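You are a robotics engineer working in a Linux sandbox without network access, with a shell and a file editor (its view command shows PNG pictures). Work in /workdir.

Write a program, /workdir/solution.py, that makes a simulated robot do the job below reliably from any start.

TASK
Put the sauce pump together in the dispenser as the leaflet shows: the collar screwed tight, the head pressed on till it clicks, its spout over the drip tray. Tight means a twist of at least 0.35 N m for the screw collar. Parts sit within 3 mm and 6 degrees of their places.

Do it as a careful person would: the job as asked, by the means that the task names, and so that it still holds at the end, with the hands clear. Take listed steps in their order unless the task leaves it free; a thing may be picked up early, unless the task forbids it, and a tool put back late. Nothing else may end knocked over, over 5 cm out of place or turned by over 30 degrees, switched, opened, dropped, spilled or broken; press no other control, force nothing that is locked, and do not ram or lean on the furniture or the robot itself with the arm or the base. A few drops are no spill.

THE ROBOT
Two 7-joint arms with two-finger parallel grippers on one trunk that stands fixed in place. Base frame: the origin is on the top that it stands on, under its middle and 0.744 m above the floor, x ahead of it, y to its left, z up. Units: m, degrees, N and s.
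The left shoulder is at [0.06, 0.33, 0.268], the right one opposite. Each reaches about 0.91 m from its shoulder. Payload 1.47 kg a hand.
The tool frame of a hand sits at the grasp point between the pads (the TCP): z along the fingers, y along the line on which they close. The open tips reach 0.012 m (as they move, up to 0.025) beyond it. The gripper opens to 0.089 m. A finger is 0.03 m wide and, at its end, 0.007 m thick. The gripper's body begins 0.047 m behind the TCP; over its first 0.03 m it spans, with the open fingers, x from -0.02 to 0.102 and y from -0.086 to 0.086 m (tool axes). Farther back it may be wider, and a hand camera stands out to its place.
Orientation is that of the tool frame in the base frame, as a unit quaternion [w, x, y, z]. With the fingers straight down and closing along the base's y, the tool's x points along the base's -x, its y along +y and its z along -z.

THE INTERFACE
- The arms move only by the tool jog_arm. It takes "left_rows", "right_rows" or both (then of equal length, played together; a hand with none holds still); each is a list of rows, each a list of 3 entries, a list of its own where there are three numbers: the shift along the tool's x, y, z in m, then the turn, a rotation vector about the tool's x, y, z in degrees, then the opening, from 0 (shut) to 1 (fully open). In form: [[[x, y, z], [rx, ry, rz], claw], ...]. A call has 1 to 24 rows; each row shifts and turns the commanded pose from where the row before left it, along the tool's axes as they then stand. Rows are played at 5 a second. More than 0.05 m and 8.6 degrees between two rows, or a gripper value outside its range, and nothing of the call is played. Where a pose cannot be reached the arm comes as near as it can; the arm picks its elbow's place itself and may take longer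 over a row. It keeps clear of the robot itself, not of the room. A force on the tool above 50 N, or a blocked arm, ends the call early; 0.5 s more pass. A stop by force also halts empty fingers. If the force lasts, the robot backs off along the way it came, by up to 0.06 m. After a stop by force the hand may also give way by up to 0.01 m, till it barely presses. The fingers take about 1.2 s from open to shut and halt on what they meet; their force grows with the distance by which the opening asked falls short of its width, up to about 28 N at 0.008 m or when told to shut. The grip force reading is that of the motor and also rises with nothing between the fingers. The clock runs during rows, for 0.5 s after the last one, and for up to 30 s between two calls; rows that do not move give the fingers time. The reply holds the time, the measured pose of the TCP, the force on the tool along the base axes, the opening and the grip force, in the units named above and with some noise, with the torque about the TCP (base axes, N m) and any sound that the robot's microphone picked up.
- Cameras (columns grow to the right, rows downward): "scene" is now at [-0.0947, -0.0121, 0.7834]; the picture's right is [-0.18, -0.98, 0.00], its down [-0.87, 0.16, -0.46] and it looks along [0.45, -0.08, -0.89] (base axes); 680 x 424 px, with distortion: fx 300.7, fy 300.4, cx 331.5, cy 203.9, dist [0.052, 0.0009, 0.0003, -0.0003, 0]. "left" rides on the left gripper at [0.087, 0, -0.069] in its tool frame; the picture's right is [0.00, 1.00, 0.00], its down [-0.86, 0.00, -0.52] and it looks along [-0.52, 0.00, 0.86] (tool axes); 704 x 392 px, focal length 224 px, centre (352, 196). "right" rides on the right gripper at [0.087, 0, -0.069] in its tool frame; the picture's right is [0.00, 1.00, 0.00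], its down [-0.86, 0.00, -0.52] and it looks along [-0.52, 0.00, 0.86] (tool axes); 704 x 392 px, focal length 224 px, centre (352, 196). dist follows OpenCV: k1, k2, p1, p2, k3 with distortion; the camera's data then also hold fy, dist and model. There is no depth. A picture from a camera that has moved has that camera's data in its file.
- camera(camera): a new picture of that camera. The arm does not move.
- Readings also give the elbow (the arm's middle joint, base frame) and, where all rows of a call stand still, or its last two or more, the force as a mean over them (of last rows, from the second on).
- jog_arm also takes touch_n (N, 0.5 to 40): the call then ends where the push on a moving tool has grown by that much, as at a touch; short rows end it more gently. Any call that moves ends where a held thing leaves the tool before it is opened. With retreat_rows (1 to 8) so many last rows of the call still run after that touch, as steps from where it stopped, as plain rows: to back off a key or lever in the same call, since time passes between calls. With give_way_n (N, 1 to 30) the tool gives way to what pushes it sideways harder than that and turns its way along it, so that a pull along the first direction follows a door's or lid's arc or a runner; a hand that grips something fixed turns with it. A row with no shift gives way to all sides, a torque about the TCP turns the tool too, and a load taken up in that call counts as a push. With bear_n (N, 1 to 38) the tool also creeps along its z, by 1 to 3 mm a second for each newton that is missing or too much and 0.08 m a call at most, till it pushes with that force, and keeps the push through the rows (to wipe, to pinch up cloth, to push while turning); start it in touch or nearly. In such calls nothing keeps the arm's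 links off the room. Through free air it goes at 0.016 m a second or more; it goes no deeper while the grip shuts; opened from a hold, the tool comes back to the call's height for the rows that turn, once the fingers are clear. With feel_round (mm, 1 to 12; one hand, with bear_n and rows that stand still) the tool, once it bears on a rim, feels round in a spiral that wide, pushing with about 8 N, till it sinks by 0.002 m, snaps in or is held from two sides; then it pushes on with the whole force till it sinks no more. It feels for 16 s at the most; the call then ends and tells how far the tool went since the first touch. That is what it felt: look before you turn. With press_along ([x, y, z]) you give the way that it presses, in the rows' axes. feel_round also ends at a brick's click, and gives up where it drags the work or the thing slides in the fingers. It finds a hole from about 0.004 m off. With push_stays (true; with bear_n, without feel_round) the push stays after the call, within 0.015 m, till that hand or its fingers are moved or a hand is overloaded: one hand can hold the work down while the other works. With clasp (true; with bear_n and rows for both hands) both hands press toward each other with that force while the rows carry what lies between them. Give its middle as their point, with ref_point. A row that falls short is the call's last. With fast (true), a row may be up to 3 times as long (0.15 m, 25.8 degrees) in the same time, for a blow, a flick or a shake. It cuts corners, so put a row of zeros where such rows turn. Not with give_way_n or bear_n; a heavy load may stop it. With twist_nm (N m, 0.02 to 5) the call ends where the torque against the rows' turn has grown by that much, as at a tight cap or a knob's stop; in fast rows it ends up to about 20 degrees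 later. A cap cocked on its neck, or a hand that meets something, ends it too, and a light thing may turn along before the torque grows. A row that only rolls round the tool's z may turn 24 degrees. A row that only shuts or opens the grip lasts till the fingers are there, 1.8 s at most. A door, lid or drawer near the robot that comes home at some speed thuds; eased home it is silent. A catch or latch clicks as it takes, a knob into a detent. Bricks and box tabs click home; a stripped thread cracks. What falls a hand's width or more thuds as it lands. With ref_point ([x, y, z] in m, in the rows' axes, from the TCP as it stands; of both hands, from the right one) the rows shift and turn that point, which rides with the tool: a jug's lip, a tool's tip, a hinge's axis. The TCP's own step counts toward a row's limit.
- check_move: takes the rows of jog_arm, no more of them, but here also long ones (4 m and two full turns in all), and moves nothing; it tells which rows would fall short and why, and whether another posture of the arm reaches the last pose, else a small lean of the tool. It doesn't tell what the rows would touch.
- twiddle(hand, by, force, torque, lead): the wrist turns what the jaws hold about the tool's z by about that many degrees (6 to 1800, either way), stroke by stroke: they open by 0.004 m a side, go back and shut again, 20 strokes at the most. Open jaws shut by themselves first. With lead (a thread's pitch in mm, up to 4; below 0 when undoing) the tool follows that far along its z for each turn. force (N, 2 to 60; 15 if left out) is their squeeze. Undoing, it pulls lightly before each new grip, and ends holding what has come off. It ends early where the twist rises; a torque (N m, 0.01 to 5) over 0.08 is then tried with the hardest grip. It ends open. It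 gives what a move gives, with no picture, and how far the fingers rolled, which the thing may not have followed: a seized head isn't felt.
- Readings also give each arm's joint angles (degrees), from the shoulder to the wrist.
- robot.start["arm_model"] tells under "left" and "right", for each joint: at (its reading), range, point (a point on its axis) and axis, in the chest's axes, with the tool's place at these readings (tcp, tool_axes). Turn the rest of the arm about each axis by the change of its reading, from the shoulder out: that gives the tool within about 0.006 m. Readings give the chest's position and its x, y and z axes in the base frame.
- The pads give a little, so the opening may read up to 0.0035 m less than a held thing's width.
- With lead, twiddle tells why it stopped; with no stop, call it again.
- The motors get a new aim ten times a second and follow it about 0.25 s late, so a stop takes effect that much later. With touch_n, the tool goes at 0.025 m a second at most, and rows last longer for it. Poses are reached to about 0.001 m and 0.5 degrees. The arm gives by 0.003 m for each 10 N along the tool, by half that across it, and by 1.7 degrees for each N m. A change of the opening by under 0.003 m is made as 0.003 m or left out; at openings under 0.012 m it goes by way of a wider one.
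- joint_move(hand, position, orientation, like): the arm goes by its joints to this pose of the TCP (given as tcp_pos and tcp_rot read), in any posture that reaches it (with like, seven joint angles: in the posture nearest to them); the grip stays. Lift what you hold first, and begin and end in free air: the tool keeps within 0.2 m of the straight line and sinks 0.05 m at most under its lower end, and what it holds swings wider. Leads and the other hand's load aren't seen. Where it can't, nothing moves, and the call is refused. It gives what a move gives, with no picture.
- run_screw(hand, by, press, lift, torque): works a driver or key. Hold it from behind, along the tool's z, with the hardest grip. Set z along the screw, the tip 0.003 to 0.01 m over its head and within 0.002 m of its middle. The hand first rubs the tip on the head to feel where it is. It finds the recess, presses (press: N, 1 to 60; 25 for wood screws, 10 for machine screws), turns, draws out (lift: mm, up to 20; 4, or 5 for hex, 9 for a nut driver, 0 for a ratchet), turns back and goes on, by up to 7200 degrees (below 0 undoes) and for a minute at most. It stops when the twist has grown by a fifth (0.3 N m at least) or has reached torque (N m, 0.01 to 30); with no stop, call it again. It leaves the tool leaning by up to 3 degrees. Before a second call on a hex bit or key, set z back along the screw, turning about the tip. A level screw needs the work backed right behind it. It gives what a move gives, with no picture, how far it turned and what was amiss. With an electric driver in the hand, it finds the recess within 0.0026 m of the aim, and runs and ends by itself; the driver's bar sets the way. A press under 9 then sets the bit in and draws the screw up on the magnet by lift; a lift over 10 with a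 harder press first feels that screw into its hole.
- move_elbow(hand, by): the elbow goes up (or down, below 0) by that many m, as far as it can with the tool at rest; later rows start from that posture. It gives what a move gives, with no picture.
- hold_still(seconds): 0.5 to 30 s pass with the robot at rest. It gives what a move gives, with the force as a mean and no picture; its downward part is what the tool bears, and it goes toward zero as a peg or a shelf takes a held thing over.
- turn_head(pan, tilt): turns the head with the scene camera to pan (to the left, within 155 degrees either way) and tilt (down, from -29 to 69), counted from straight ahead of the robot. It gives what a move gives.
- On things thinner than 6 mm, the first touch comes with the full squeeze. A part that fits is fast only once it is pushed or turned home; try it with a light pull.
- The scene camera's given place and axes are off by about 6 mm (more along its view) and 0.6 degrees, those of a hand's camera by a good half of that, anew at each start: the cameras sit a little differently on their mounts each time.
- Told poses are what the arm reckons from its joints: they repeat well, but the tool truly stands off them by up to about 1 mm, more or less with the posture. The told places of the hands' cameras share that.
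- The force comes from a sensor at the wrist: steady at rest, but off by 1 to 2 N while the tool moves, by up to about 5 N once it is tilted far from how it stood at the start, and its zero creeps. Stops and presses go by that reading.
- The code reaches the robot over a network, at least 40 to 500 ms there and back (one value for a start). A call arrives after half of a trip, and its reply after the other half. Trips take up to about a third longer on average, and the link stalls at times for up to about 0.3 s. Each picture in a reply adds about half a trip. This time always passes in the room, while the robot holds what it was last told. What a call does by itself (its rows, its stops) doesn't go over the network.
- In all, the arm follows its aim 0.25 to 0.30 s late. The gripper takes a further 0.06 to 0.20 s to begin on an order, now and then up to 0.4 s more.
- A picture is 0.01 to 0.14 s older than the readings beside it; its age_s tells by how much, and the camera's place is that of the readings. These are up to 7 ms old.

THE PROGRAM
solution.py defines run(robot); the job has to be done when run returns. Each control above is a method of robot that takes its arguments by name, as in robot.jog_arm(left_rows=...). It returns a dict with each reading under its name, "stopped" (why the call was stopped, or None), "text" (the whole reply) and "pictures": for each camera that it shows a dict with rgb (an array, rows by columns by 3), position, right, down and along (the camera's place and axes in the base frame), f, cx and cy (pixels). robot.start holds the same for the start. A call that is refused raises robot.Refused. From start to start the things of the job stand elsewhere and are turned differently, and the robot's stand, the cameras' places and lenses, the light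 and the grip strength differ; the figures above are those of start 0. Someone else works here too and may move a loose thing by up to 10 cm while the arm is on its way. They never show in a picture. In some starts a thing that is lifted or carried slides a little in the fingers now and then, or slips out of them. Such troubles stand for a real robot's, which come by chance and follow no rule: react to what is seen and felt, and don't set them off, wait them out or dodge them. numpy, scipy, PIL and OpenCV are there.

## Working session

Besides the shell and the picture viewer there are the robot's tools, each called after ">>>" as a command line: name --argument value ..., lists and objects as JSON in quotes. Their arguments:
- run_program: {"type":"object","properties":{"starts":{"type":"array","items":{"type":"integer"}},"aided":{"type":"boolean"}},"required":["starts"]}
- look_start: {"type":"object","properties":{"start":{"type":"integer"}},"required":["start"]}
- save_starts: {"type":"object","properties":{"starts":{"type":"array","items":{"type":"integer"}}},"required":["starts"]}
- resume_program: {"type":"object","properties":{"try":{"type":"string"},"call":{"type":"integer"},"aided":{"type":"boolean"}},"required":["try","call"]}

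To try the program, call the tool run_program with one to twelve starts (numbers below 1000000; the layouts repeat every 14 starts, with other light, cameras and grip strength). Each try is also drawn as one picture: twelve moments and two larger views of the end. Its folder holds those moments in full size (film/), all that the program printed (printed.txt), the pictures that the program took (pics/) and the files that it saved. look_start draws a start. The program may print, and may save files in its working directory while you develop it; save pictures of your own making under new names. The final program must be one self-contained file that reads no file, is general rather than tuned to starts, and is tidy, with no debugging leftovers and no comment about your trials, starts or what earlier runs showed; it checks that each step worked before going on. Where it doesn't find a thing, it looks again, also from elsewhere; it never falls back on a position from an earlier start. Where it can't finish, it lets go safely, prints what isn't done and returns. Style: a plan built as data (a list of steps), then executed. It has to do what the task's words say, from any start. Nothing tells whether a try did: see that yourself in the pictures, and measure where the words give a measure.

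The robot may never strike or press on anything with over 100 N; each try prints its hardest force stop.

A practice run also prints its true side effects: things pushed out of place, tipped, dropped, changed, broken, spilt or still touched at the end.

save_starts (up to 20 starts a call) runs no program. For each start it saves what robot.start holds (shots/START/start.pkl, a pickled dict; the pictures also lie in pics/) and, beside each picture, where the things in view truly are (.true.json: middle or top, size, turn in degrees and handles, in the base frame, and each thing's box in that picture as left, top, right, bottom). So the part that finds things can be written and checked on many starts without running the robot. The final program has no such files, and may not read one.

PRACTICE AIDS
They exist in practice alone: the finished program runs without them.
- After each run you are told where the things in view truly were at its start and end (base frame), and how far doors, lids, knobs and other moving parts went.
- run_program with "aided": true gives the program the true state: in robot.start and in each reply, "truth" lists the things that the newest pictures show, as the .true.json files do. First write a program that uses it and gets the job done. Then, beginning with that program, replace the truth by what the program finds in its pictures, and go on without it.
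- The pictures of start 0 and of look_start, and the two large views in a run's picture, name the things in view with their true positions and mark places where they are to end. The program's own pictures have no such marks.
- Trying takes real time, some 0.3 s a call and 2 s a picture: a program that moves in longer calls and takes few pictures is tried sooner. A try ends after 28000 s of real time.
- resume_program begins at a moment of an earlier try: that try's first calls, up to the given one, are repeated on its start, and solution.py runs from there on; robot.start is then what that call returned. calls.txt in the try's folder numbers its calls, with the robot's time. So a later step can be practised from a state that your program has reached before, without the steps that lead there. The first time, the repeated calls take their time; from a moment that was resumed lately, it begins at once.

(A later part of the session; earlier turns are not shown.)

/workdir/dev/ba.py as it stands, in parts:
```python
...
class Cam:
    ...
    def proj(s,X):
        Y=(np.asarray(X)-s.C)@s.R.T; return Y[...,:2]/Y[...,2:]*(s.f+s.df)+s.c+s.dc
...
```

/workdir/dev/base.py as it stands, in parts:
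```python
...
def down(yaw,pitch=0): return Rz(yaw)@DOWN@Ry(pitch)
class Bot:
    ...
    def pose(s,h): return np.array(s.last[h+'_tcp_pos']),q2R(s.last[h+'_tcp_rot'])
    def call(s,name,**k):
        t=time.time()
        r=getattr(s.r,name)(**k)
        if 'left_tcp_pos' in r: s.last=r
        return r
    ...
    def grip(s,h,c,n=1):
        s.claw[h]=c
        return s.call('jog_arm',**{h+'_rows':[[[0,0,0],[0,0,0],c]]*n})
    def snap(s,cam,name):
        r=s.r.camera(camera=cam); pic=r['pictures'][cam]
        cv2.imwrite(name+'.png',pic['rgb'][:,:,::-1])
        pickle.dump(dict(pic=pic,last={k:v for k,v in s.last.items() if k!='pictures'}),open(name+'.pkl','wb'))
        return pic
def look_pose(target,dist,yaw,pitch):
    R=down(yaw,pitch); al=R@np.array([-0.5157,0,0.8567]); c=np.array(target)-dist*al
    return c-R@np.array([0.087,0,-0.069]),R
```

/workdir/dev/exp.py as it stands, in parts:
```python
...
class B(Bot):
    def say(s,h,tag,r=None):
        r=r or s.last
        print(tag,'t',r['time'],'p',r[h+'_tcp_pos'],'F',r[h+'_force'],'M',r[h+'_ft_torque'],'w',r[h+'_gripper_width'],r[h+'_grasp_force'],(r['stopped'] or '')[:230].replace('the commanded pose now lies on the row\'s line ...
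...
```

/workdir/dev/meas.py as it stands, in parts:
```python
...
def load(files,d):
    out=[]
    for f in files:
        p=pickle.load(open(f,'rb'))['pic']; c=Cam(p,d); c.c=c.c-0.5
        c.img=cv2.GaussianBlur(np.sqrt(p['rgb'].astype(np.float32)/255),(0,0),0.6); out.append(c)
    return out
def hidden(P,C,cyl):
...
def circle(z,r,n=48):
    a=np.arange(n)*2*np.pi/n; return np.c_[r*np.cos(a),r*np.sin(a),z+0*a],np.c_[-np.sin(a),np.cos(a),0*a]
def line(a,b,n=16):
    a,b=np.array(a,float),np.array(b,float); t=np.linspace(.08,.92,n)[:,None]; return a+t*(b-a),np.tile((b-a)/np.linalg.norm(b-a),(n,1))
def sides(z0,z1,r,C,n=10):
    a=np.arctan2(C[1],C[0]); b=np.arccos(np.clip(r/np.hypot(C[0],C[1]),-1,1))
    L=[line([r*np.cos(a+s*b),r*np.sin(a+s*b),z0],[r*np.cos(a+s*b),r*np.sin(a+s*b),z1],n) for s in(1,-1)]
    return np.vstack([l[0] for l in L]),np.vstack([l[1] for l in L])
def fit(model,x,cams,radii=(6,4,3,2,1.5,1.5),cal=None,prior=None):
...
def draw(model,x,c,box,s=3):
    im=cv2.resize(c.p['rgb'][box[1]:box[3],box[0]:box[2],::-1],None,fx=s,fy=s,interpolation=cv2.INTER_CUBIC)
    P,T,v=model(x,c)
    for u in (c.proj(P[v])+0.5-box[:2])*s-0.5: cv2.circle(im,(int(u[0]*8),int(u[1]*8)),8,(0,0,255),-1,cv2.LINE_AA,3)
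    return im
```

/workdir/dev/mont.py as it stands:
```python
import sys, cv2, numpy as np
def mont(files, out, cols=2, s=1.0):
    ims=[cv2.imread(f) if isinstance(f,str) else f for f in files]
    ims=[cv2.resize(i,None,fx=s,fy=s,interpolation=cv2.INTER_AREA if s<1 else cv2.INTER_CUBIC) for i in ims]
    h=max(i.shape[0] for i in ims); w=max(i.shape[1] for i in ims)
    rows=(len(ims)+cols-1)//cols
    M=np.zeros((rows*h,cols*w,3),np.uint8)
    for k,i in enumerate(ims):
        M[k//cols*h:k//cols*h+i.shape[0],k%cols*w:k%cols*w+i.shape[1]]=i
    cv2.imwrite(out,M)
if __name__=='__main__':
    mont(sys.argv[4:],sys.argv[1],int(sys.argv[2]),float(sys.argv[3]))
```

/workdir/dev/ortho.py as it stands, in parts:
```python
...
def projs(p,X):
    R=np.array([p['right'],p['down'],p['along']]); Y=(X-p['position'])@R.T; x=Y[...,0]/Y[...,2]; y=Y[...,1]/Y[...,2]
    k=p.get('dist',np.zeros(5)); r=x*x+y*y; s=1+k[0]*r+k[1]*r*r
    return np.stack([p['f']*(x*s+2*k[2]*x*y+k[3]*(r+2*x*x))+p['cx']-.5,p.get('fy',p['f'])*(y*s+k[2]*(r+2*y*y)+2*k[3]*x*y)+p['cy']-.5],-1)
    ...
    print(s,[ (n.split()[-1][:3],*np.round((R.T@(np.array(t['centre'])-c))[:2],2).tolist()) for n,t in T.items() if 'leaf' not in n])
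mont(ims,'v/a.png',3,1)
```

View /workdir/v/a.png

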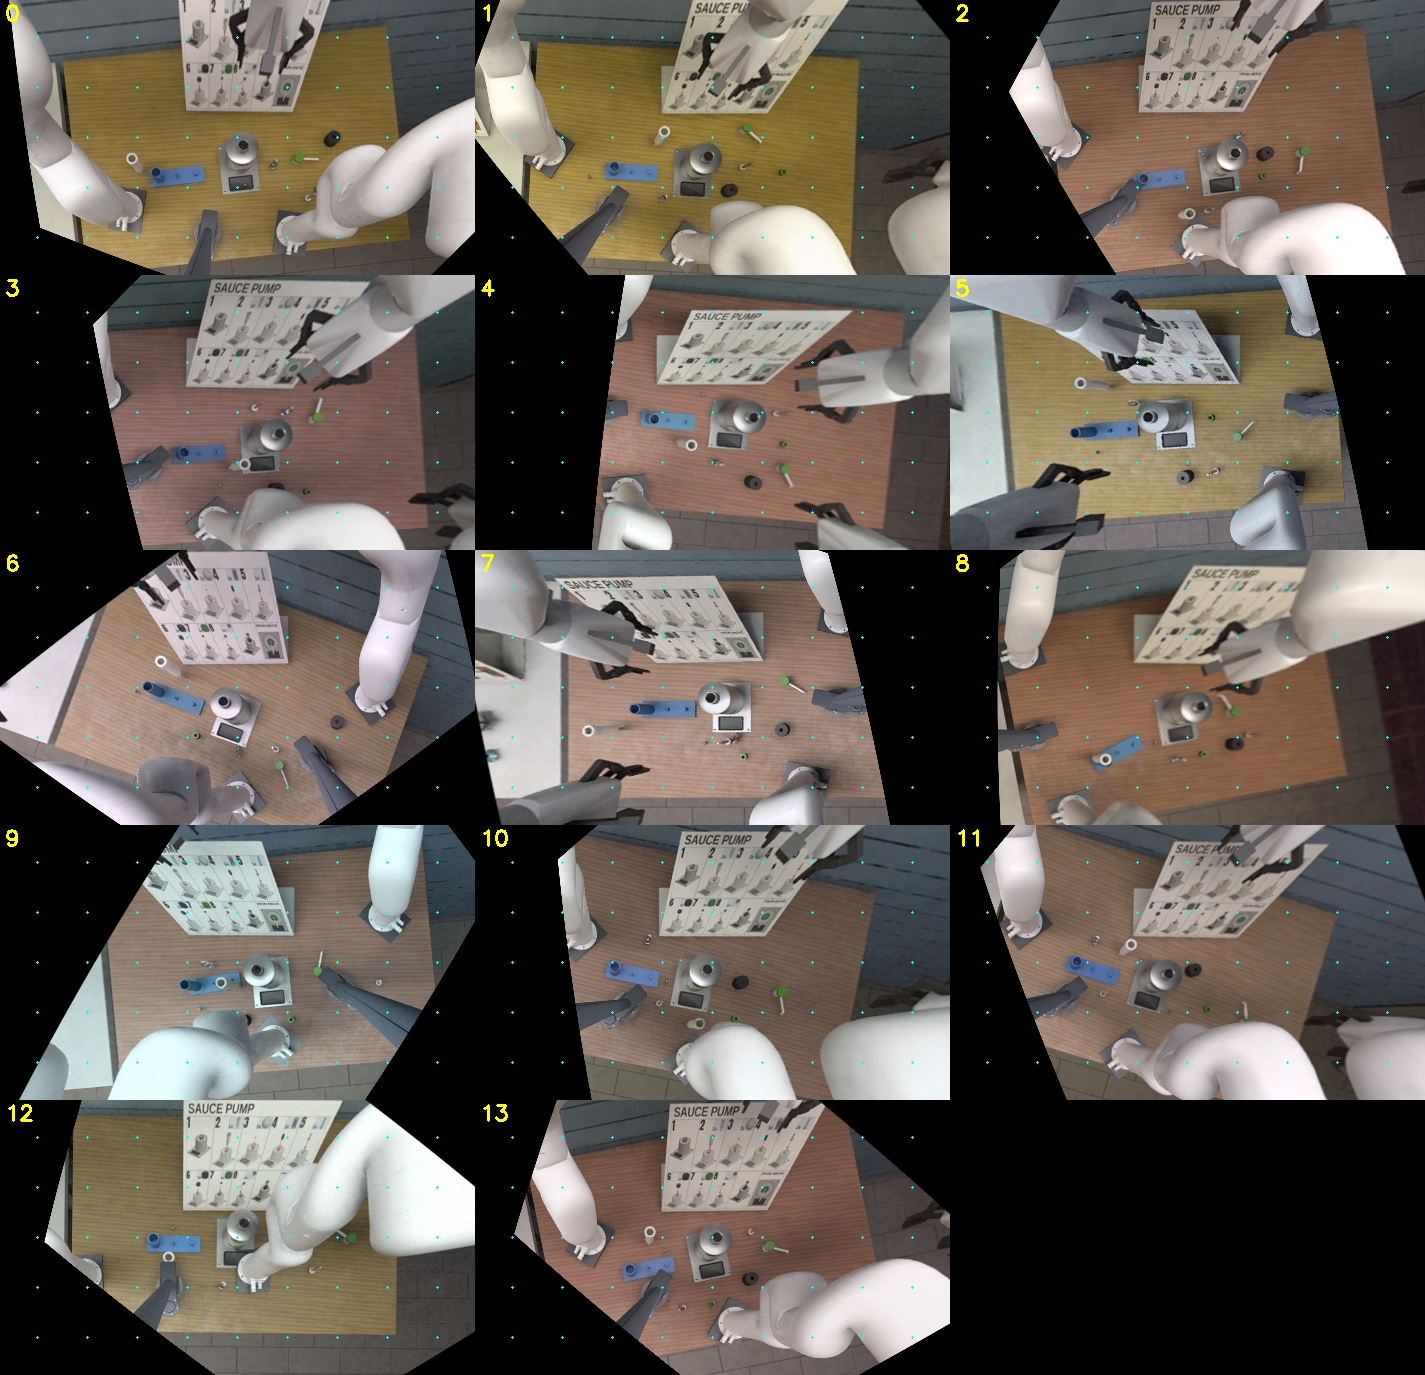

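```bash
cd /workdir; cat > dev/kin.py <<'E'
from meas import *
def turn(axis,point,ang):
    K=np.cross(np.eye(3),axis); a=np.radians(ang); R=np.eye(3)+np.sin(a)*K+(1-np.cos(a))*K@K
    T=np.eye(4); T[:3,:3]=R; T[:3,3]=point-R@point; return T
class Kin:
    def __init__(s,st,h):
        m=st['arm_model'][h]; c=np.array(st['chest position'])
        ax=np.array(m['axis']); ax/=np.linalg.norm(ax,axis=1,keepdims=True); pt=np.array(m['point'])+c
        T=np.eye(4); s.ax=[];s.pt=[]
        for a,p,q in zip(ax,pt,m['at']):
            s.ax.append(T[:3,:3]@a); s.pt.append(T[:3,:3]@p+T[:3,3]); T=T@turn(a,p,-q)
        M=np.eye(4); M[:3,:3]=np.array(m['tool_axes']).T; M[:3,3]=np.array(m['tcp'])+c; s.M=T@M
    def links(s,q):
        T=np.eye(4); L=[T]
        for a,p,x in zip(s.ax,s.pt,q): T=T@turn(a,p,x); L.append(T)
        return L
    def fk(s,q): return s.links(q)[-1]@s.M
if __name__=='__main__':
    st=pickle.load(open('shots/0/start.pkl','rb'))
    for h in('left','right'):
        k=Kin(st,h); print(np.c_[k.ax,k.pt]); print(k.M)
        for s in range(1,14,3):
            d=pickle.load(open(f'shots/{s}/start.pkl','rb')); T=k.fk(d[h+'_joint angles']); print((T[:3,3]-d[h+'_tcp_pos'])*1000, Rot.from_matrix(T[:3,:3].T@q2R(d[h+'_tcp_rot'])).as_rotvec(degrees=True))
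    for s in list(range(14))+[18,19,20,21,22,23]:
        d=pickle.load(open(f'shots/{s}/start.pkl','rb')); print(s,np.round(d['left_joint angles']).astype(int),np.round(d['right_joint angles']).astype(int))
E
python3 dev/kin.py
cat > solution.py <<'E'
import sys; sys.path.insert(0,'/workdir/dev')
from exp import *
from kin import Kin
def run(robot):
    b=B(robot); K={h:Kin(robot.start,h) for h in('left','right')}
    def jm(h,q):
        T=K[h].fk(q); t0=b.last['time']
        try: r=b.call('joint_move',hand=h,position=T[:3,3].tolist(),orientation=R2q(T[:3,:3]),like=list(q))
        except robot.Refused as e: print('REF',q,e); return
        print(q,r[h+'_joint angles'],round(r['time']-t0,1),r['stopped'],(np.array(r[h+'_tcp_pos'])-T[:3,3])*1000)
    jm('left',[48,0,0,100,0,90,-128]); jm('left',[0,-20,0,90,0,100,-170]);jm('left',[0,-20,0,90,0,100,0])
    jm('right',[0,-15,0,100,0,110,90]); 
    for i,q in enumerate([[20,-10,0,80,0,90,20],[20,-10,0,80,0,90,110],[20,-10,0,80,0,90,-70]]):
        jm('right',q)
        if i==0:
            p,R=b.pose('right'); print(p)
            pl,Rl=look_pose(p+[0,0,0.12],0.42,-90,-55); print(pl)
            b.go('left',[0.42,0.35,0.42],down(-90,-30)); b.go('left',pl,Rl); b.say('left','l')
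        b.call('hold_still',seconds=0.5); b.snap('left','h%d'%i)
    b.grip('right',0.3); b.snap('left','h3')
    jm('right',[20,-10,0,80,0,90,20]); b.snap('left','h4')
    for i,(yaw,pit) in enumerate([(-125,-58),(-150,-58)]):
        b.go('left',[0.3,0.15,0.4],down(yaw,pit)); b.say('left','l'); b.snap('left','m%d'%i)
    b.go('left',[0.35,0.2,0.4],down(-90))
    for i,(pan,tilt) in enumerate([(0,-29),(-55,35),(55,35)]):
        b.call('turn_head',pan=pan,tilt=tilt); b.snap('scene','s%d'%i)
E
```

```text
[[ 0.      0.     -1.      0.0599  0.3301  0.268 ]
 [-0.0001  1.      0.      0.0599  0.3301  0.268 ]
 [ 0.      0.     -1.      0.0599  0.3301  0.561 ]
 [-0.0001  1.     -0.      0.1124  0.3301  0.5611]
 [-0.     -0.     -1.      0.0349  0.3301  0.9036]
 [-0.0001  1.     -0.      0.0349  0.3301  0.9036]
 [-0.0002  0.     -1.     -0.0411  0.3301  1.0006]]
[[-1.      0.0002  0.0002 -0.0411]
 [-0.0002 -1.     -0.      0.3301]
 [ 0.0002 -0.      1.      1.1504]
 [ 0.      0.      0.      1.    ]]
[0.4254 0.3001 0.0268] [-0.0358 -0.0422  0.0482]
[0.0366 0.0134 0.1066] [-0.0394 -0.0042 -0.0302]
[-0.2897  0.0849 -0.4467] [ 0.1372 -0.0528 -0.0121]
[0.1372 0.4324 0.3684] [ 0.0467  0.0149 -0.0154]
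[ 0.1157 -0.2124  0.6198] [-0.0402  0.1166  0.0014]
[[ 0.      0.      1.      0.0599 -0.3299  0.268 ]
 [-0.0001  1.      0.      0.0599 -0.3299  0.268 ]
 [-0.      0.      1.      0.0599 -0.3299  0.561 ]
 [-0.      1.      0.      0.1124 -0.3299  0.561 ]
 [-0.0001 -0.      1.      0.0349 -0.3299  0.9034]
 [ 0.0001  1.      0.      0.0349 -0.3299  0.9034]
 [-0.     -0.      1.     -0.0412 -0.3299  1.0004]]
[[-1.     -0.     -0.     -0.0412]
 [ 0.     -1.     -0.     -0.3299]
 [-0.     -0.      1.      1.1502]
 [ 0.      0.      0.      1.    ]]
[-0.281   0.15   -0.4132] [ 0.0468 -0.1375 -0.0331]
[-0.2812  0.2801 -0.488 ] [-0.0574 -0.0343  0.0222]
[-0.2819  0.772   0.4713] [0.11   0.0274 0.0673]
[0.302  0.2166 0.5061] [-0.0557  0.0861  0.0484]
[-0.0283  0.2484 -0.13  ] [0.1137 0.0034 0.0491]
0 [  48    7    3   93    0   79 -129] [-83 -15  -4 119  -1  76  93]
1 [  45    4    4  103    0   73 -131] [-56 -33  18 118  10  93 140]
2 [  42    3    5   86    0   91 -133] [-54 -24  14 116   6  87 139]
3 [  43    8   10   89   -1   82 -127] [-60 -23  25 120  10  82 141]
4 [  24    8   16   95   -2   77 -140] [  63  -35  -48  124  -26   82 -156]
5 [  49  -36  -26  122  -15   91 -153] [  41  -13   -3  120   -1   73 -142]
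6 [-59 -16  27 105   7  89 146] [  29   10   12   85   -2   85 -138]
7 [  58  -46  -32  128  -23   92 -147] [  26    7   13   99   -2   74 -140]
8 [  27    6   12  100   -1   74 -141] [-61 -19  33 114  10  82 149]
9 [-52 -31  22 117  12  92 147] [  28    9   13   89   -2   82 -139]
10 [  41    1    5   89    0   90 -134] [-54 -39  24 120  15  96 147]
11 [  26    9   16   86   -3   85 -139] [-72 -23  41 121  15  78 143]
12 [  42   20    6   81   -2   79 -132] [-83 -15  -5 109  -1  85  92]
13 [  30   10   12   90   -2   80 -138] [-60 -21  30 120  10  78 146]
18 [  23    5   15   89   -1   86 -142] [ 105  -43  -87  111  -44   77 -148]
19 [  60  -46  -33  125  -23   96 -146] [  29  -16    6  110    2   86 -146]
20 [-58 -29  19 122   9  86 138] [  26   18   16   82   -5   81 -138]
21 [-52 -43  26 130  18  89 147] [  15   11   22   80   -4   90 -143]
22 [  37  -11    2  114    0   77 -141] [  76  -50  -50  124  -36   93 -144]
23 [-57 -26  22 125  10  80 141] [  40    3    8  100    0   77 -131]
```

>>> run_program --starts '[0]' --aided true

```text
start 0: the program ran to its end; ended at 48 s after 30 calls; force stops 0; side effects: none; picture: runs/013_start0/film.png
truly, at the start (base frame, m): pump barrel middle [0.212, 0.294, 0.049], turned 155.0 degrees; valve ball middle [0.214, -0.119, 0.01], turned 26.0 degrees; pump spring middle [0.304, -0.215, 0.017], turned -61.0 degrees; pump plunger middle [0.199, -0.37, 0.028], turned -49.0 degrees; portion ring middle [0.243, -0.406, 0.003], turned 4.0 degrees; screw collar middle [0.441, -0.43, 0.01], turned 79.0 degrees; pump head middle [0.349, -0.343, 0.01], turned 7.0 degrees; sauce pump leaflet middle [0.6, -0.043, 0.128], turned -82.0 degrees; drying stand middle [0.213, 0.149, 0.027], turned -75.0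 degrees
truly, at the end (base frame, m): pump barrel middle [0.212, 0.294, 0.049], turned 155.0 degrees; pump plunger middle [0.199, -0.37, 0.028], turned -49.0 degrees; portion ring middle [0.243, -0.406, 0.003], turned 4.0 degrees; screw collar middle [0.441, -0.43, 0.01], turned 79.0 degrees; pump head middle [0.349, -0.343, 0.01], turned 7.0 degrees; drying stand middle [0.213, 0.149, 0.027], turned -75.0 degrees
[48, 0, 0, 100, 0, 90, -128] [45.7, -0.3, 2.2, 100.3, -0.1, 89.7, -127.7] 1.0 None [ 0.3486  0.5058 -0.0364]
[0, -20, 0, 90, 0, 100, -170] [1.2, -19.8, -0.6, 89.8, -0.4, 100.1, -169.8] 2.5 None [ 0.5592 -1.1467 -0.1402]
[0, -20, 0, 90, 0, 100, 0] [-1.9, -19.9, 1.1, 89.8, 0.7, 100.3, -0.7] 4.9 None [-0.1631  0.3813  0.5559]
[0, -15, 0, 100, 0, 110, 90] [-0.7, -15.2, 0.6, 100.1, 0.0, 109.9, 89.7] 2.4 None [0.0507 0.0437 0.5285]
[20, -10, 0, 80, 0, 90, 20] [14.2, -9.9, 4.8, 79.7, 1.1, 90.3, 19.4] 2.2 None [-0.1099  0.3014  0.0247]
[ 0.4845 -0.175   0.5498]
[0.4845 0.1376 0.7304]
l t 18.9 p [0.4751, 0.1614, 0.6908] F [-0.3, 0.1, -0.8] M [-0.11, -0.02, 0.03] w 0.0887 0.1  {'left hand out of reach, approached as far as the arm can': 'row 9 (row 9: the arm is stretched; short by 0.009 m and 1.0 degrees)'}
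[20, -10, 0, 80, 0, 90, 110] [14.6, -10.1, 4.3, 80.1, 1.3, 90.0, 109.1] 2.7 None [ 0.0192 -0.3494 -0.0717]
[20, -10, 0, 80, 0, 90, -70] [21.1, -9.9, -0.8, 79.8, -0.2, 90.2, -69.6] 4.5 None [0.0428 0.3729 0.305 ]
[20, -10, 0, 80, 0, 90, 20] [19.1, -10.0, 0.8, 80.0, 0.1, 90.2, 20.0] 2.7 None [-0.3099  0.0014 -0.4753]
l t 37.0 p [0.3008, 0.1506, 0.3998] F [0.1, 0.6, -1.2] M [-0.17, 0.09, 0.03] w 0.0887 0.0  
l t 38.6 p [0.3003, 0.15, 0.4] F [0.1, 0.9, -0.9] M [-0.13, 0.1, 0.09] w 0.0887 0.0
```

```bash
cd /workdir; r=runs/013_start0; python3 dev/mont.py v/a.png 2 1 $r/h{0,1}.png $r/m0.png $r/s{0,1,2}.png
```

```text
(no output)
```

View /workdir/v/a.png

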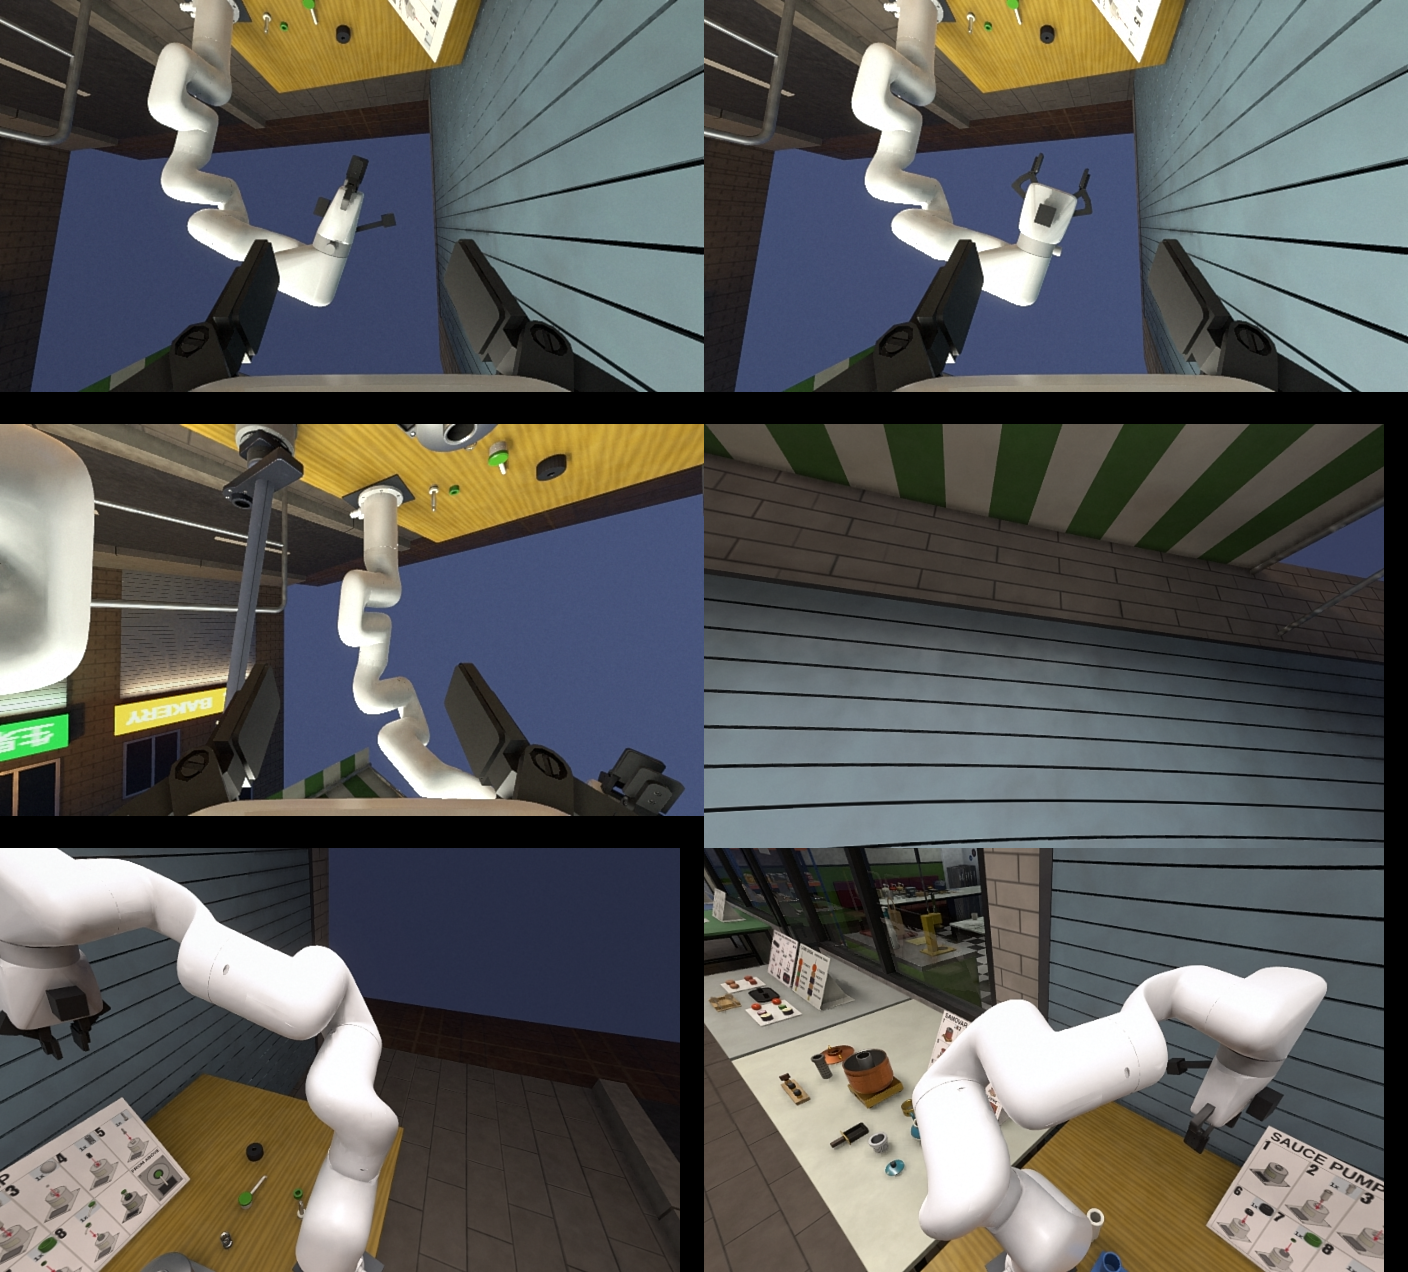

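```bash
cd /workdir; cat > dev/body.py <<'E'
from kin import *
from mont import mont
from ortho_p import projs
# link, from, to, radius  (mm, stretched-up arm, about base axis)
LINKS=[(0,(0,0,10),(0,0,150),48),(0,(-50,0,45),(-85,0,45),25),
(1,(0,0,160),(0,-8,200),46),(1,(0,-22,268),(0,35,268),52),(1,(0,-8,200),(0,-15,250),46),
(2,(0,85,268),(0,85,375),48),(2,(0,60,385),(0,5,400),48),(2,(0,0,400),(0,0,450),45),
(3,(0,0,450),(25,15,510),44),(3,(52,40,561),(52,-15,561),46),(3,(25,15,510),(52,25,550),44),
(4,(52,-58,561),(0,-50,615),42),(4,(0,-50,615),(-25,-5,650),44),(4,(-25,0,650),(-25,0,725),43),
(5,(-25,0,725),(-25,45,800),38),(5,(-25,50,800),(-25,55,903),36),
(6,(-25,20,903),(-25,-15,903),42),(6,(-25,0,903),(-101,0,890),44),(6,(-101,0,875),(-101,0,965),43)]
HAND=[((0,0,-170),(0,0,-150),40),((0,-14,-120),(0,14,-120),40),((0,-22,-90),(0,22,-90),30),((0,-30,-65),(0,30,-65),20),
((87,-4,-74),(87,4,-74),19),((35,0,-125),(80,0,-82),9),((0,55,-65),(0,72,-50),15),((0,-55,-65),(0,-72,-50),15),((0,60,-35),(0,60,-25),12),((0,-60,-35),(0,-60,-25),12),((0,50,0),(0,50,10),5),((0,-50,0),(0,-50,10),5)]
MAST=[((0,0,10),(0,0,70),50),((35,0,125),(-70,0,125),35),((-10,0,130),(-150,0,740),25)]
def sph(a,b,r):
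    a,b=np.array(a)/1e3,np.array(b)/1e3; n=int(np.ceil(np.linalg.norm(b-a)/(r*0.3e-3)))+1
    return [(p,r/1e3) for p in np.linspace(a,b,n)]
def spheres(K,q):
    L=K.links(q); base=K.pt[0]*[1,1,0]; S=[]
    for l,a,b,r in LINKS: S.append([(L[l][:3,:3]@(p+base)+L[l][:3,3],r) for p,r in sph(a,b,r)])
    T=L[-1]@K.M
    for a,b,r in HAND: S.append([(T[:3,:3]@p+T[:3,3],r) for p,r in sph(a,b,r)])
    return S
def over(f,K,d=None,box=None,s=1,hs=('right',)):
    D=pickle.load(open(f,'rb')); p=dict(D['pic'])
    if d is not None:
        c=Cam(p,d); p.update(position=c.C,right=c.R[0],down=c.R[1],along=c.R[2])
    im=cv2.resize(p['rgb'][:,:,::-1],None,fx=s,fy=s,interpolation=cv2.INTER_CUBIC)
    u=np.random.default_rng(0).normal(size=(150,3)); u/=np.linalg.norm(u,axis=1,keepdims=True)
    m=np.zeros(im.shape[:2],np.uint8)
    for S in sum([spheres(K[h],D['last'][h+'_joint angles']) for h in hs],[])+[sph(*m) for m in MAST]:
        X=np.vstack([c+r*u for c,r in S])
        if ((X-p['position'])@p['along']).min()<0.08: continue
        cv2.fillConvexPoly(m,cv2.convexHull(((projs(p,X)+.5)*s).astype(np.int32)),255)
    cv2.drawContours(im,cv2.findContours(m,cv2.RETR_LIST,cv2.CHAIN_APPROX_NONE)[0],-1,(0,0,255),1)
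    if box: im=im[int(box[1]*s):int(box[3]*s),int(box[0]*s):int(box[2]*s)]
    return im
if __name__=='__main__':
    st=pickle.load(open('shots/0/start.pkl','rb')); K={h:Kin(st,h) for h in('left','right')}
    d=np.r_[-0.0074,0.0002,-0.0018,np.radians([-0.12,-0.31,-0.08])]; r='runs/013_start0/'
    mont([over(r+'h0.pkl',K,d,[130,0,450,320],2),over(r+'m0.pkl',K,d,[170,0,520,380],1.7),over(r+'s1.pkl',K,None,[0,0,500,424],1.3),over(r+'s2.pkl',K,None,[180,100,680,424],1.3,('left',))],'v/a.png',2,1)
    mont([over(r+f'h{i}.pkl',K,d,[290,140,410,270],4) for i in (0,1,2)],'v/b.png',3,1)
E
sed -n '1,8p' dev/ortho.py > dev/ortho_p.py; python3 dev/body.py
```

```text
(no output)
```

View /workdir/v/a.png

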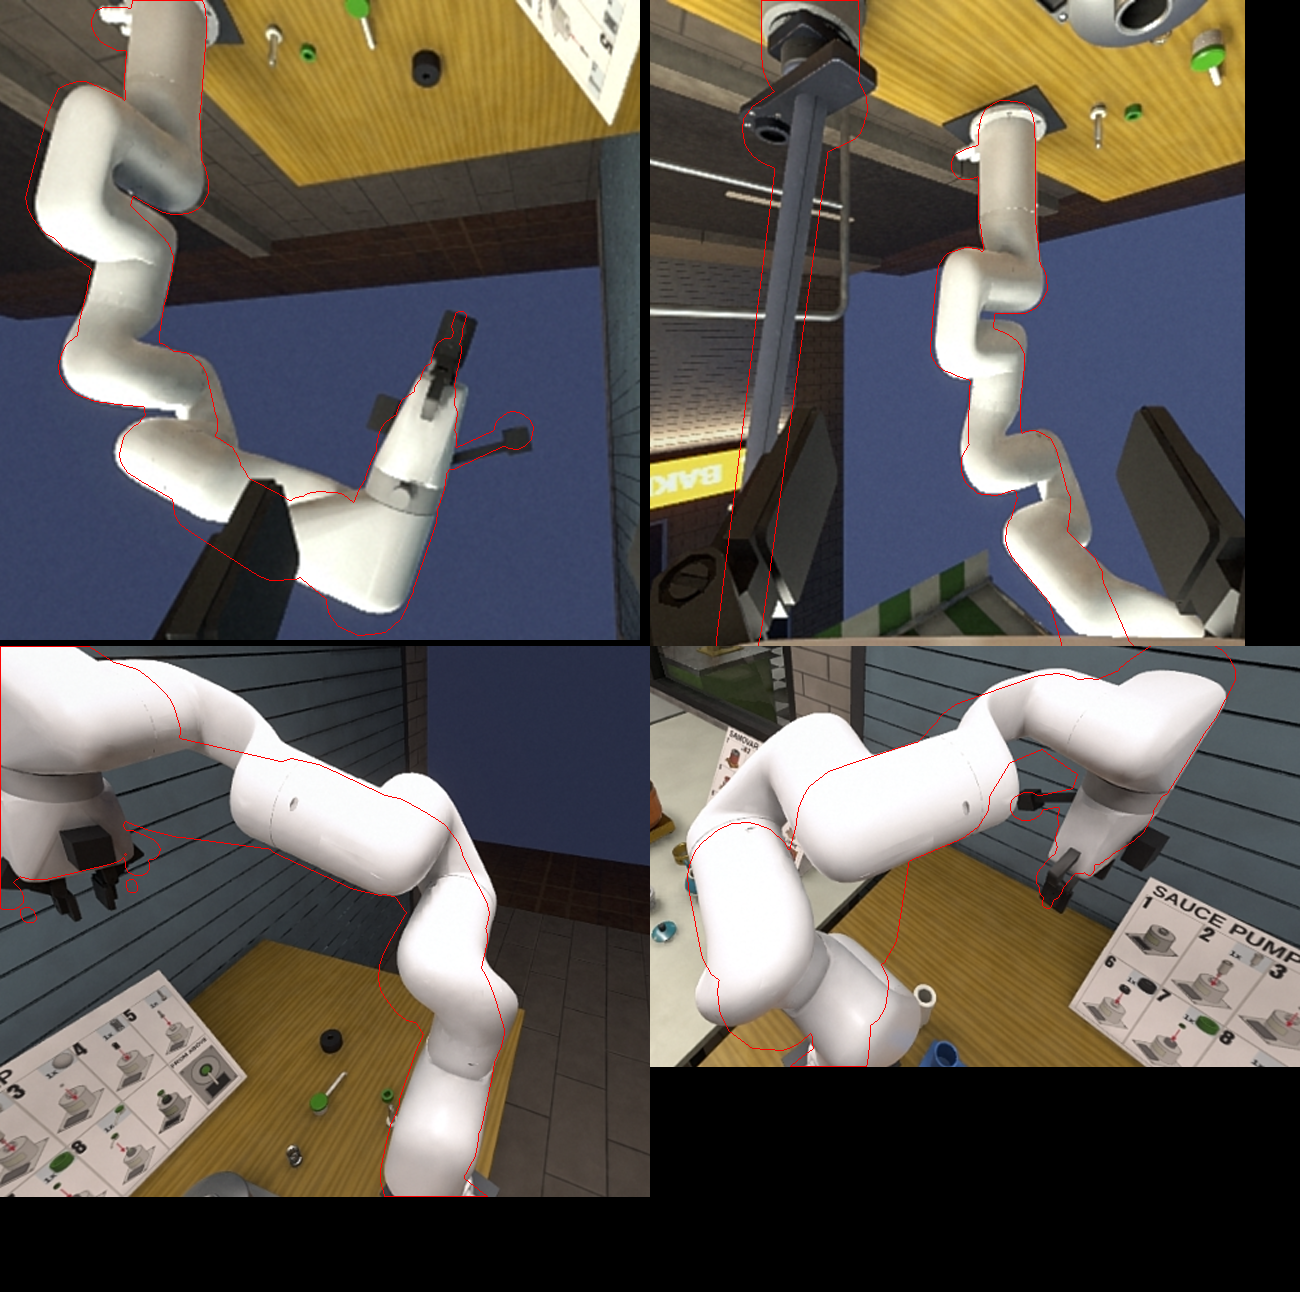

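View /workdir/v/b.png

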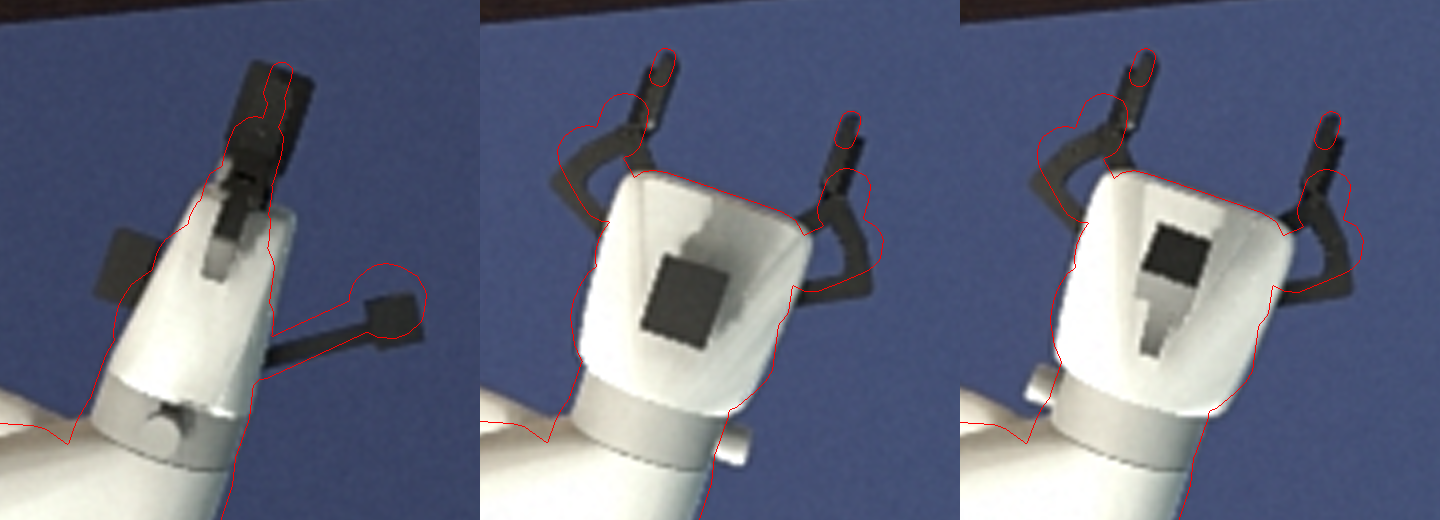

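```bash
cd /workdir; python3 - <<'E'
import re
s=open('dev/body.py').read()
a=s.index('LINKS=');b=s.index('def sph(')
s=s[:a]+'''LINKS=[(0,(0,0,10),(0,0,150),48),(0,(-50,0,45),(-85,0,45),25),
(1,(0,0,160),(0,-8,240),47),(1,(0,-22,268),(0,35,268),52),
(2,(0,78,268),(0,78,375),48),(2,(0,60,385),(0,0,390),48),(2,(0,0,400),(0,0,450),46),
(3,(0,0,450),(52,30,550),46),(3,(52,35,561),(52,-15,561),46),
(4,(52,-58,561),(0,-50,615),44),(4,(-15,-50,630),(-25,5,640),46),(4,(-25,0,640),(-25,0,745),46),
(5,(-25,-10,760),(-25,-55,820),32),(5,(-25,-55,830),(-25,-50,903),38),
(6,(-25,-20,903),(-25,20,903),44),(6,(-25,0,903),(-101,0,905),45),(6,(-101,0,895),(-101,0,965),44)]
HAND=[((0,0,-170),(0,0,-150),40),((0,40,-165),(0,48,-165),12),((0,-14,-125),(0,14,-125),40),((0,-22,-92),(0,22,-92),31),((0,-30,-67),(0,30,-67),23),((-36,0,-92),(-36,0,-108),20),
((88,-4,-80),(88,4,-80),19),((35,0,-122),(80,0,-87),9),((0,45,-82),(0,74,-68),13),((0,-45,-82),(0,-74,-68),13),((0,74,-62),(0,56,-38),13),((0,-74,-62),(0,-56,-38),13),((0,50,-30),(0,50,10),5),((0,-50,-30),(0,-50,10),5)]
MAST=[((0,0,10),(0,0,65),50),((35,0,120),(-70,0,120),35),((-10,0,130),(-150,0,740),25)]
'''+s[b:]
s=s.replace("@(p+base)","@(p*[1,-np.sign(base[1]),1]+base)")
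s=s.replace("mont([over(r+f'h{i}.pkl',K,d,[290,140,410,270],4) for i in (0,1,2)],'v/b.png',3,1)","mont([over(r+f'h{i}.pkl',K,d,[290,140,410,270],3) for i in (0,1)]+[over('runs/005_start0/s0.pkl',K,None,None,1,('left','right'))],'v/b.png',3,1)")
s=s.replace("over(r+'h0.pkl',K,d,[130,0,450,320],2),over(r+'m0.pkl',K,d,[170,0,520,380],1.7),","over(r+'h0.pkl',K,d,[130,0,450,320],1.4),").replace("1.3","1").replace("'v/a.png',2,1","'v/a.png',3,1")
open('dev/body.py','w').write(s)
E
python3 dev/body.py; python3 -c "
import cv2,numpy as np
a=cv2.imread('v/a.png');b=cv2.imread('v/b.png'); b=np.hstack([b[:,:360],b[:,680:1040],b[:,1360:]]); w=max(a.shape[1],b.shape[1])
cv2.imwrite('v/a.png',np.vstack([np.pad(i,((0,0),(0,w-i.shape[1]),(0,0))) for i in(a,b)]))"
```

```text
(no output)
```

View /workdir/v/a.png

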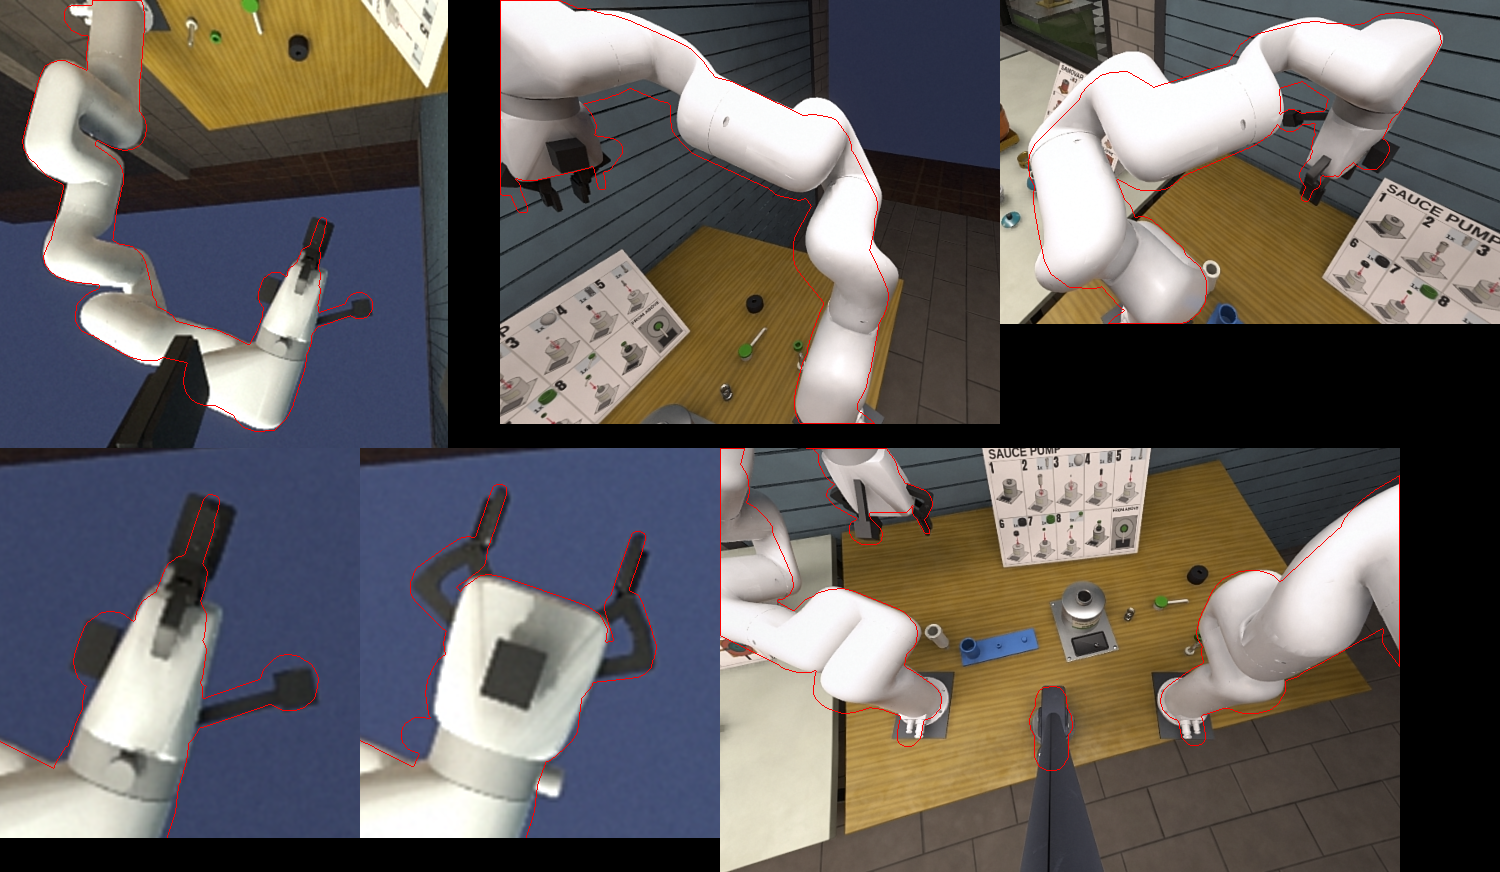

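```bash
cd /workdir
cat > dev/m3.py <<'E'
from exp import *
from mont import mont
d=np.load('runs/007_start32/x.npy')[4:]
def rev(rims,walls,extra=None):
    def model(x,c,names=None):
        v=dict(zip(model.names,x)); g=lambda a:v[a] if isinstance(a,str) else a
        o=x[:3]; R=Rz(np.degrees(v.get('yaw',0))); C=R.T@(c.C-o)
        W=[tuple(map(g,w)) for w in walls]
        E=[circle(g(z),g(r)) for z,r in rims]+[sides(*w,C) for w in W]+(extra(v,C) if extra else [])
        P=np.vstack([e[0] for e in E]);T=np.vstack([e[1] for e in E])
        return P@R.T+o,T@R.T,~hidden(P,C,W)
    return model
out=[]
def go(files,p0,pars,rims,walls,extra=None,box=[280,130,420,270]):
    cams=load(['runs/'+f+'.pkl' for f in files],d); m=rev(rims,walls,extra); m.names=['x','y','z']+list(pars)
    pr=np.full(3+len(pars),300.); pr[2]=3000; pr[:2]=10
    x=fit(m,list(p0)+list(pars.values()),cams,radii=(3,2,2,1.5,1.5,1.2),prior=pr); print({k:round(float(v)*1000,1) for k,v in zip(m.names,x)})
    c=cams[0]; u=c.proj(m(x,c)[0]); mid=((u.min(0)+u.max(0))/2).astype(int); out.append(draw(m,x,c,[mid[0]-45,mid[1]-75,mid[0]+45,mid[1]+75],3.3))
go(['007_start32/barrel1'],[0.281,-0.149,-0.008],dict(rt=.006,zt=.022,rb=.0152,zb=.033,zf=.093,rf=.0194),[(0,'rt'),('zb','rb'),('zf','rf'),(.107,'rf')],[(0,'zt','rt'),('zb','zf','rb'),('zf',.107,'rf')])
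go(['007_start32/plunger0','007_start32/d01'],[0.668,-0.075,-0.008],dict(rp=.0115,zp=.009,rs=.006,zs=.053,rt=.005,rc=.004),[(0,'rp'),('zp','rp'),('zs','rs'),(.065,'rc')],[(0,'zp','rp'),('zp','zs','rs'),('zs',.064,'rt')])
def spout(v,C):
    a,b=np.array([0.02,0,v['za']]),np.array([v['xb'],0,v['zb']]); n=np.cross(b-a,C-a); n*=v['rs']/np.linalg.norm(n)
    return [line(a+n,b+n),line(a-n,b-n)]
go(['007_start32/head1','007_start32/head0'],[0.6716,-0.2888,-0.008],dict(yaw=np.radians(-69),rb=.015,zc=.02,rc=.018,zd=.027,za=.017,xb=.075,zb=.014,rs=.004),[(0,'rb'),('zc','rc'),('zd','rc')],[(0,'zc','rb'),('zc','zd','rc')],spout)
go(['008_start32/i_barrel','008_start32/i_ball'],[0.4959,-0.0733,0.012],dict(rb=.012,zb=.1055,rc=.0137,rf=.0194),[('zb','rb'),(.107,'rf'),(.093,'rf')],[(.093,.1053,'rf')])
go(['011_start32/i_collar','011_start32/i_ring'],[0.4957,-0.0733,0.101],dict(rs=.006,zs=.053,rt=.005,rc=.004,ro=.0255,zo=.022),[('zs','rs'),(.065,'rc'),('zo','ro')],[(.036,'zs','rs'),('zs',.064,'rt'),(-.006,'zo','ro')])
mont(out,'v/a.png',5,1)
im=cv2.imread('runs/008_start32/h_spring.png')[175:275,320:400]; im2=cv2.imread('runs/005_start0/d13.png')[230:392,170:310]
im3=cv2.imread('runs/006_start18/spring1.png')[155:255,310:390];im4=cv2.imread('runs/008_start32/h_plunger.png')[180:280,315:395]
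g=lambda i:(255*(i/255.)**0.55).astype(np.uint8)
mont([cv2.resize(g(i),None,fx=s,fy=s,interpolation=cv2.INTER_CUBIC) for i,s in((im,4.5),(im3,4.5),(im4,4.5),(im2,2.8))],'v/b.png',4,1)
E
python3 dev/m3.py
```

```text
med 0.19745608503735496
{'x': 280.7, 'y': -147.9, 'z': -8.1, 'rt': 6.8, 'zt': 22.0, 'rb': 15.4, 'zb': 33.3, 'zf': 95.0, 'rf': 19.8}
med 0.2560420700451439
{'x': 667.4, 'y': -74.1, 'z': -8.0, 'rp': 11.5, 'zp': 15.7, 'rs': 5.8, 'zs': 55.9, 'rt': 2.7, 'rc': 4.1}
med 0.1420278834424562
{'x': 672.0, 'y': -288.5, 'z': -7.8, 'yaw': -1203.9, 'rb': 15.2, 'zc': 19.7, 'rc': 17.9, 'zd': 26.5, 'za': 14.3, 'xb': 75.0, 'zb': 17.5, 'rs': 3.8}
med 0.29907477023485796
{'x': 496.2, 'y': -73.8, 'z': 10.7, 'rb': 11.8, 'zb': 105.6, 'rc': 13.7, 'rf': 19.7}
med 0.2418864909702074
{'x': 495.6, 'y': -72.9, 'z': 100.5, 'rs': 5.8, 'zs': 54.0, 'rt': 3.8, 'rc': 3.8, 'ro': 25.2, 'zo': 21.4}
```

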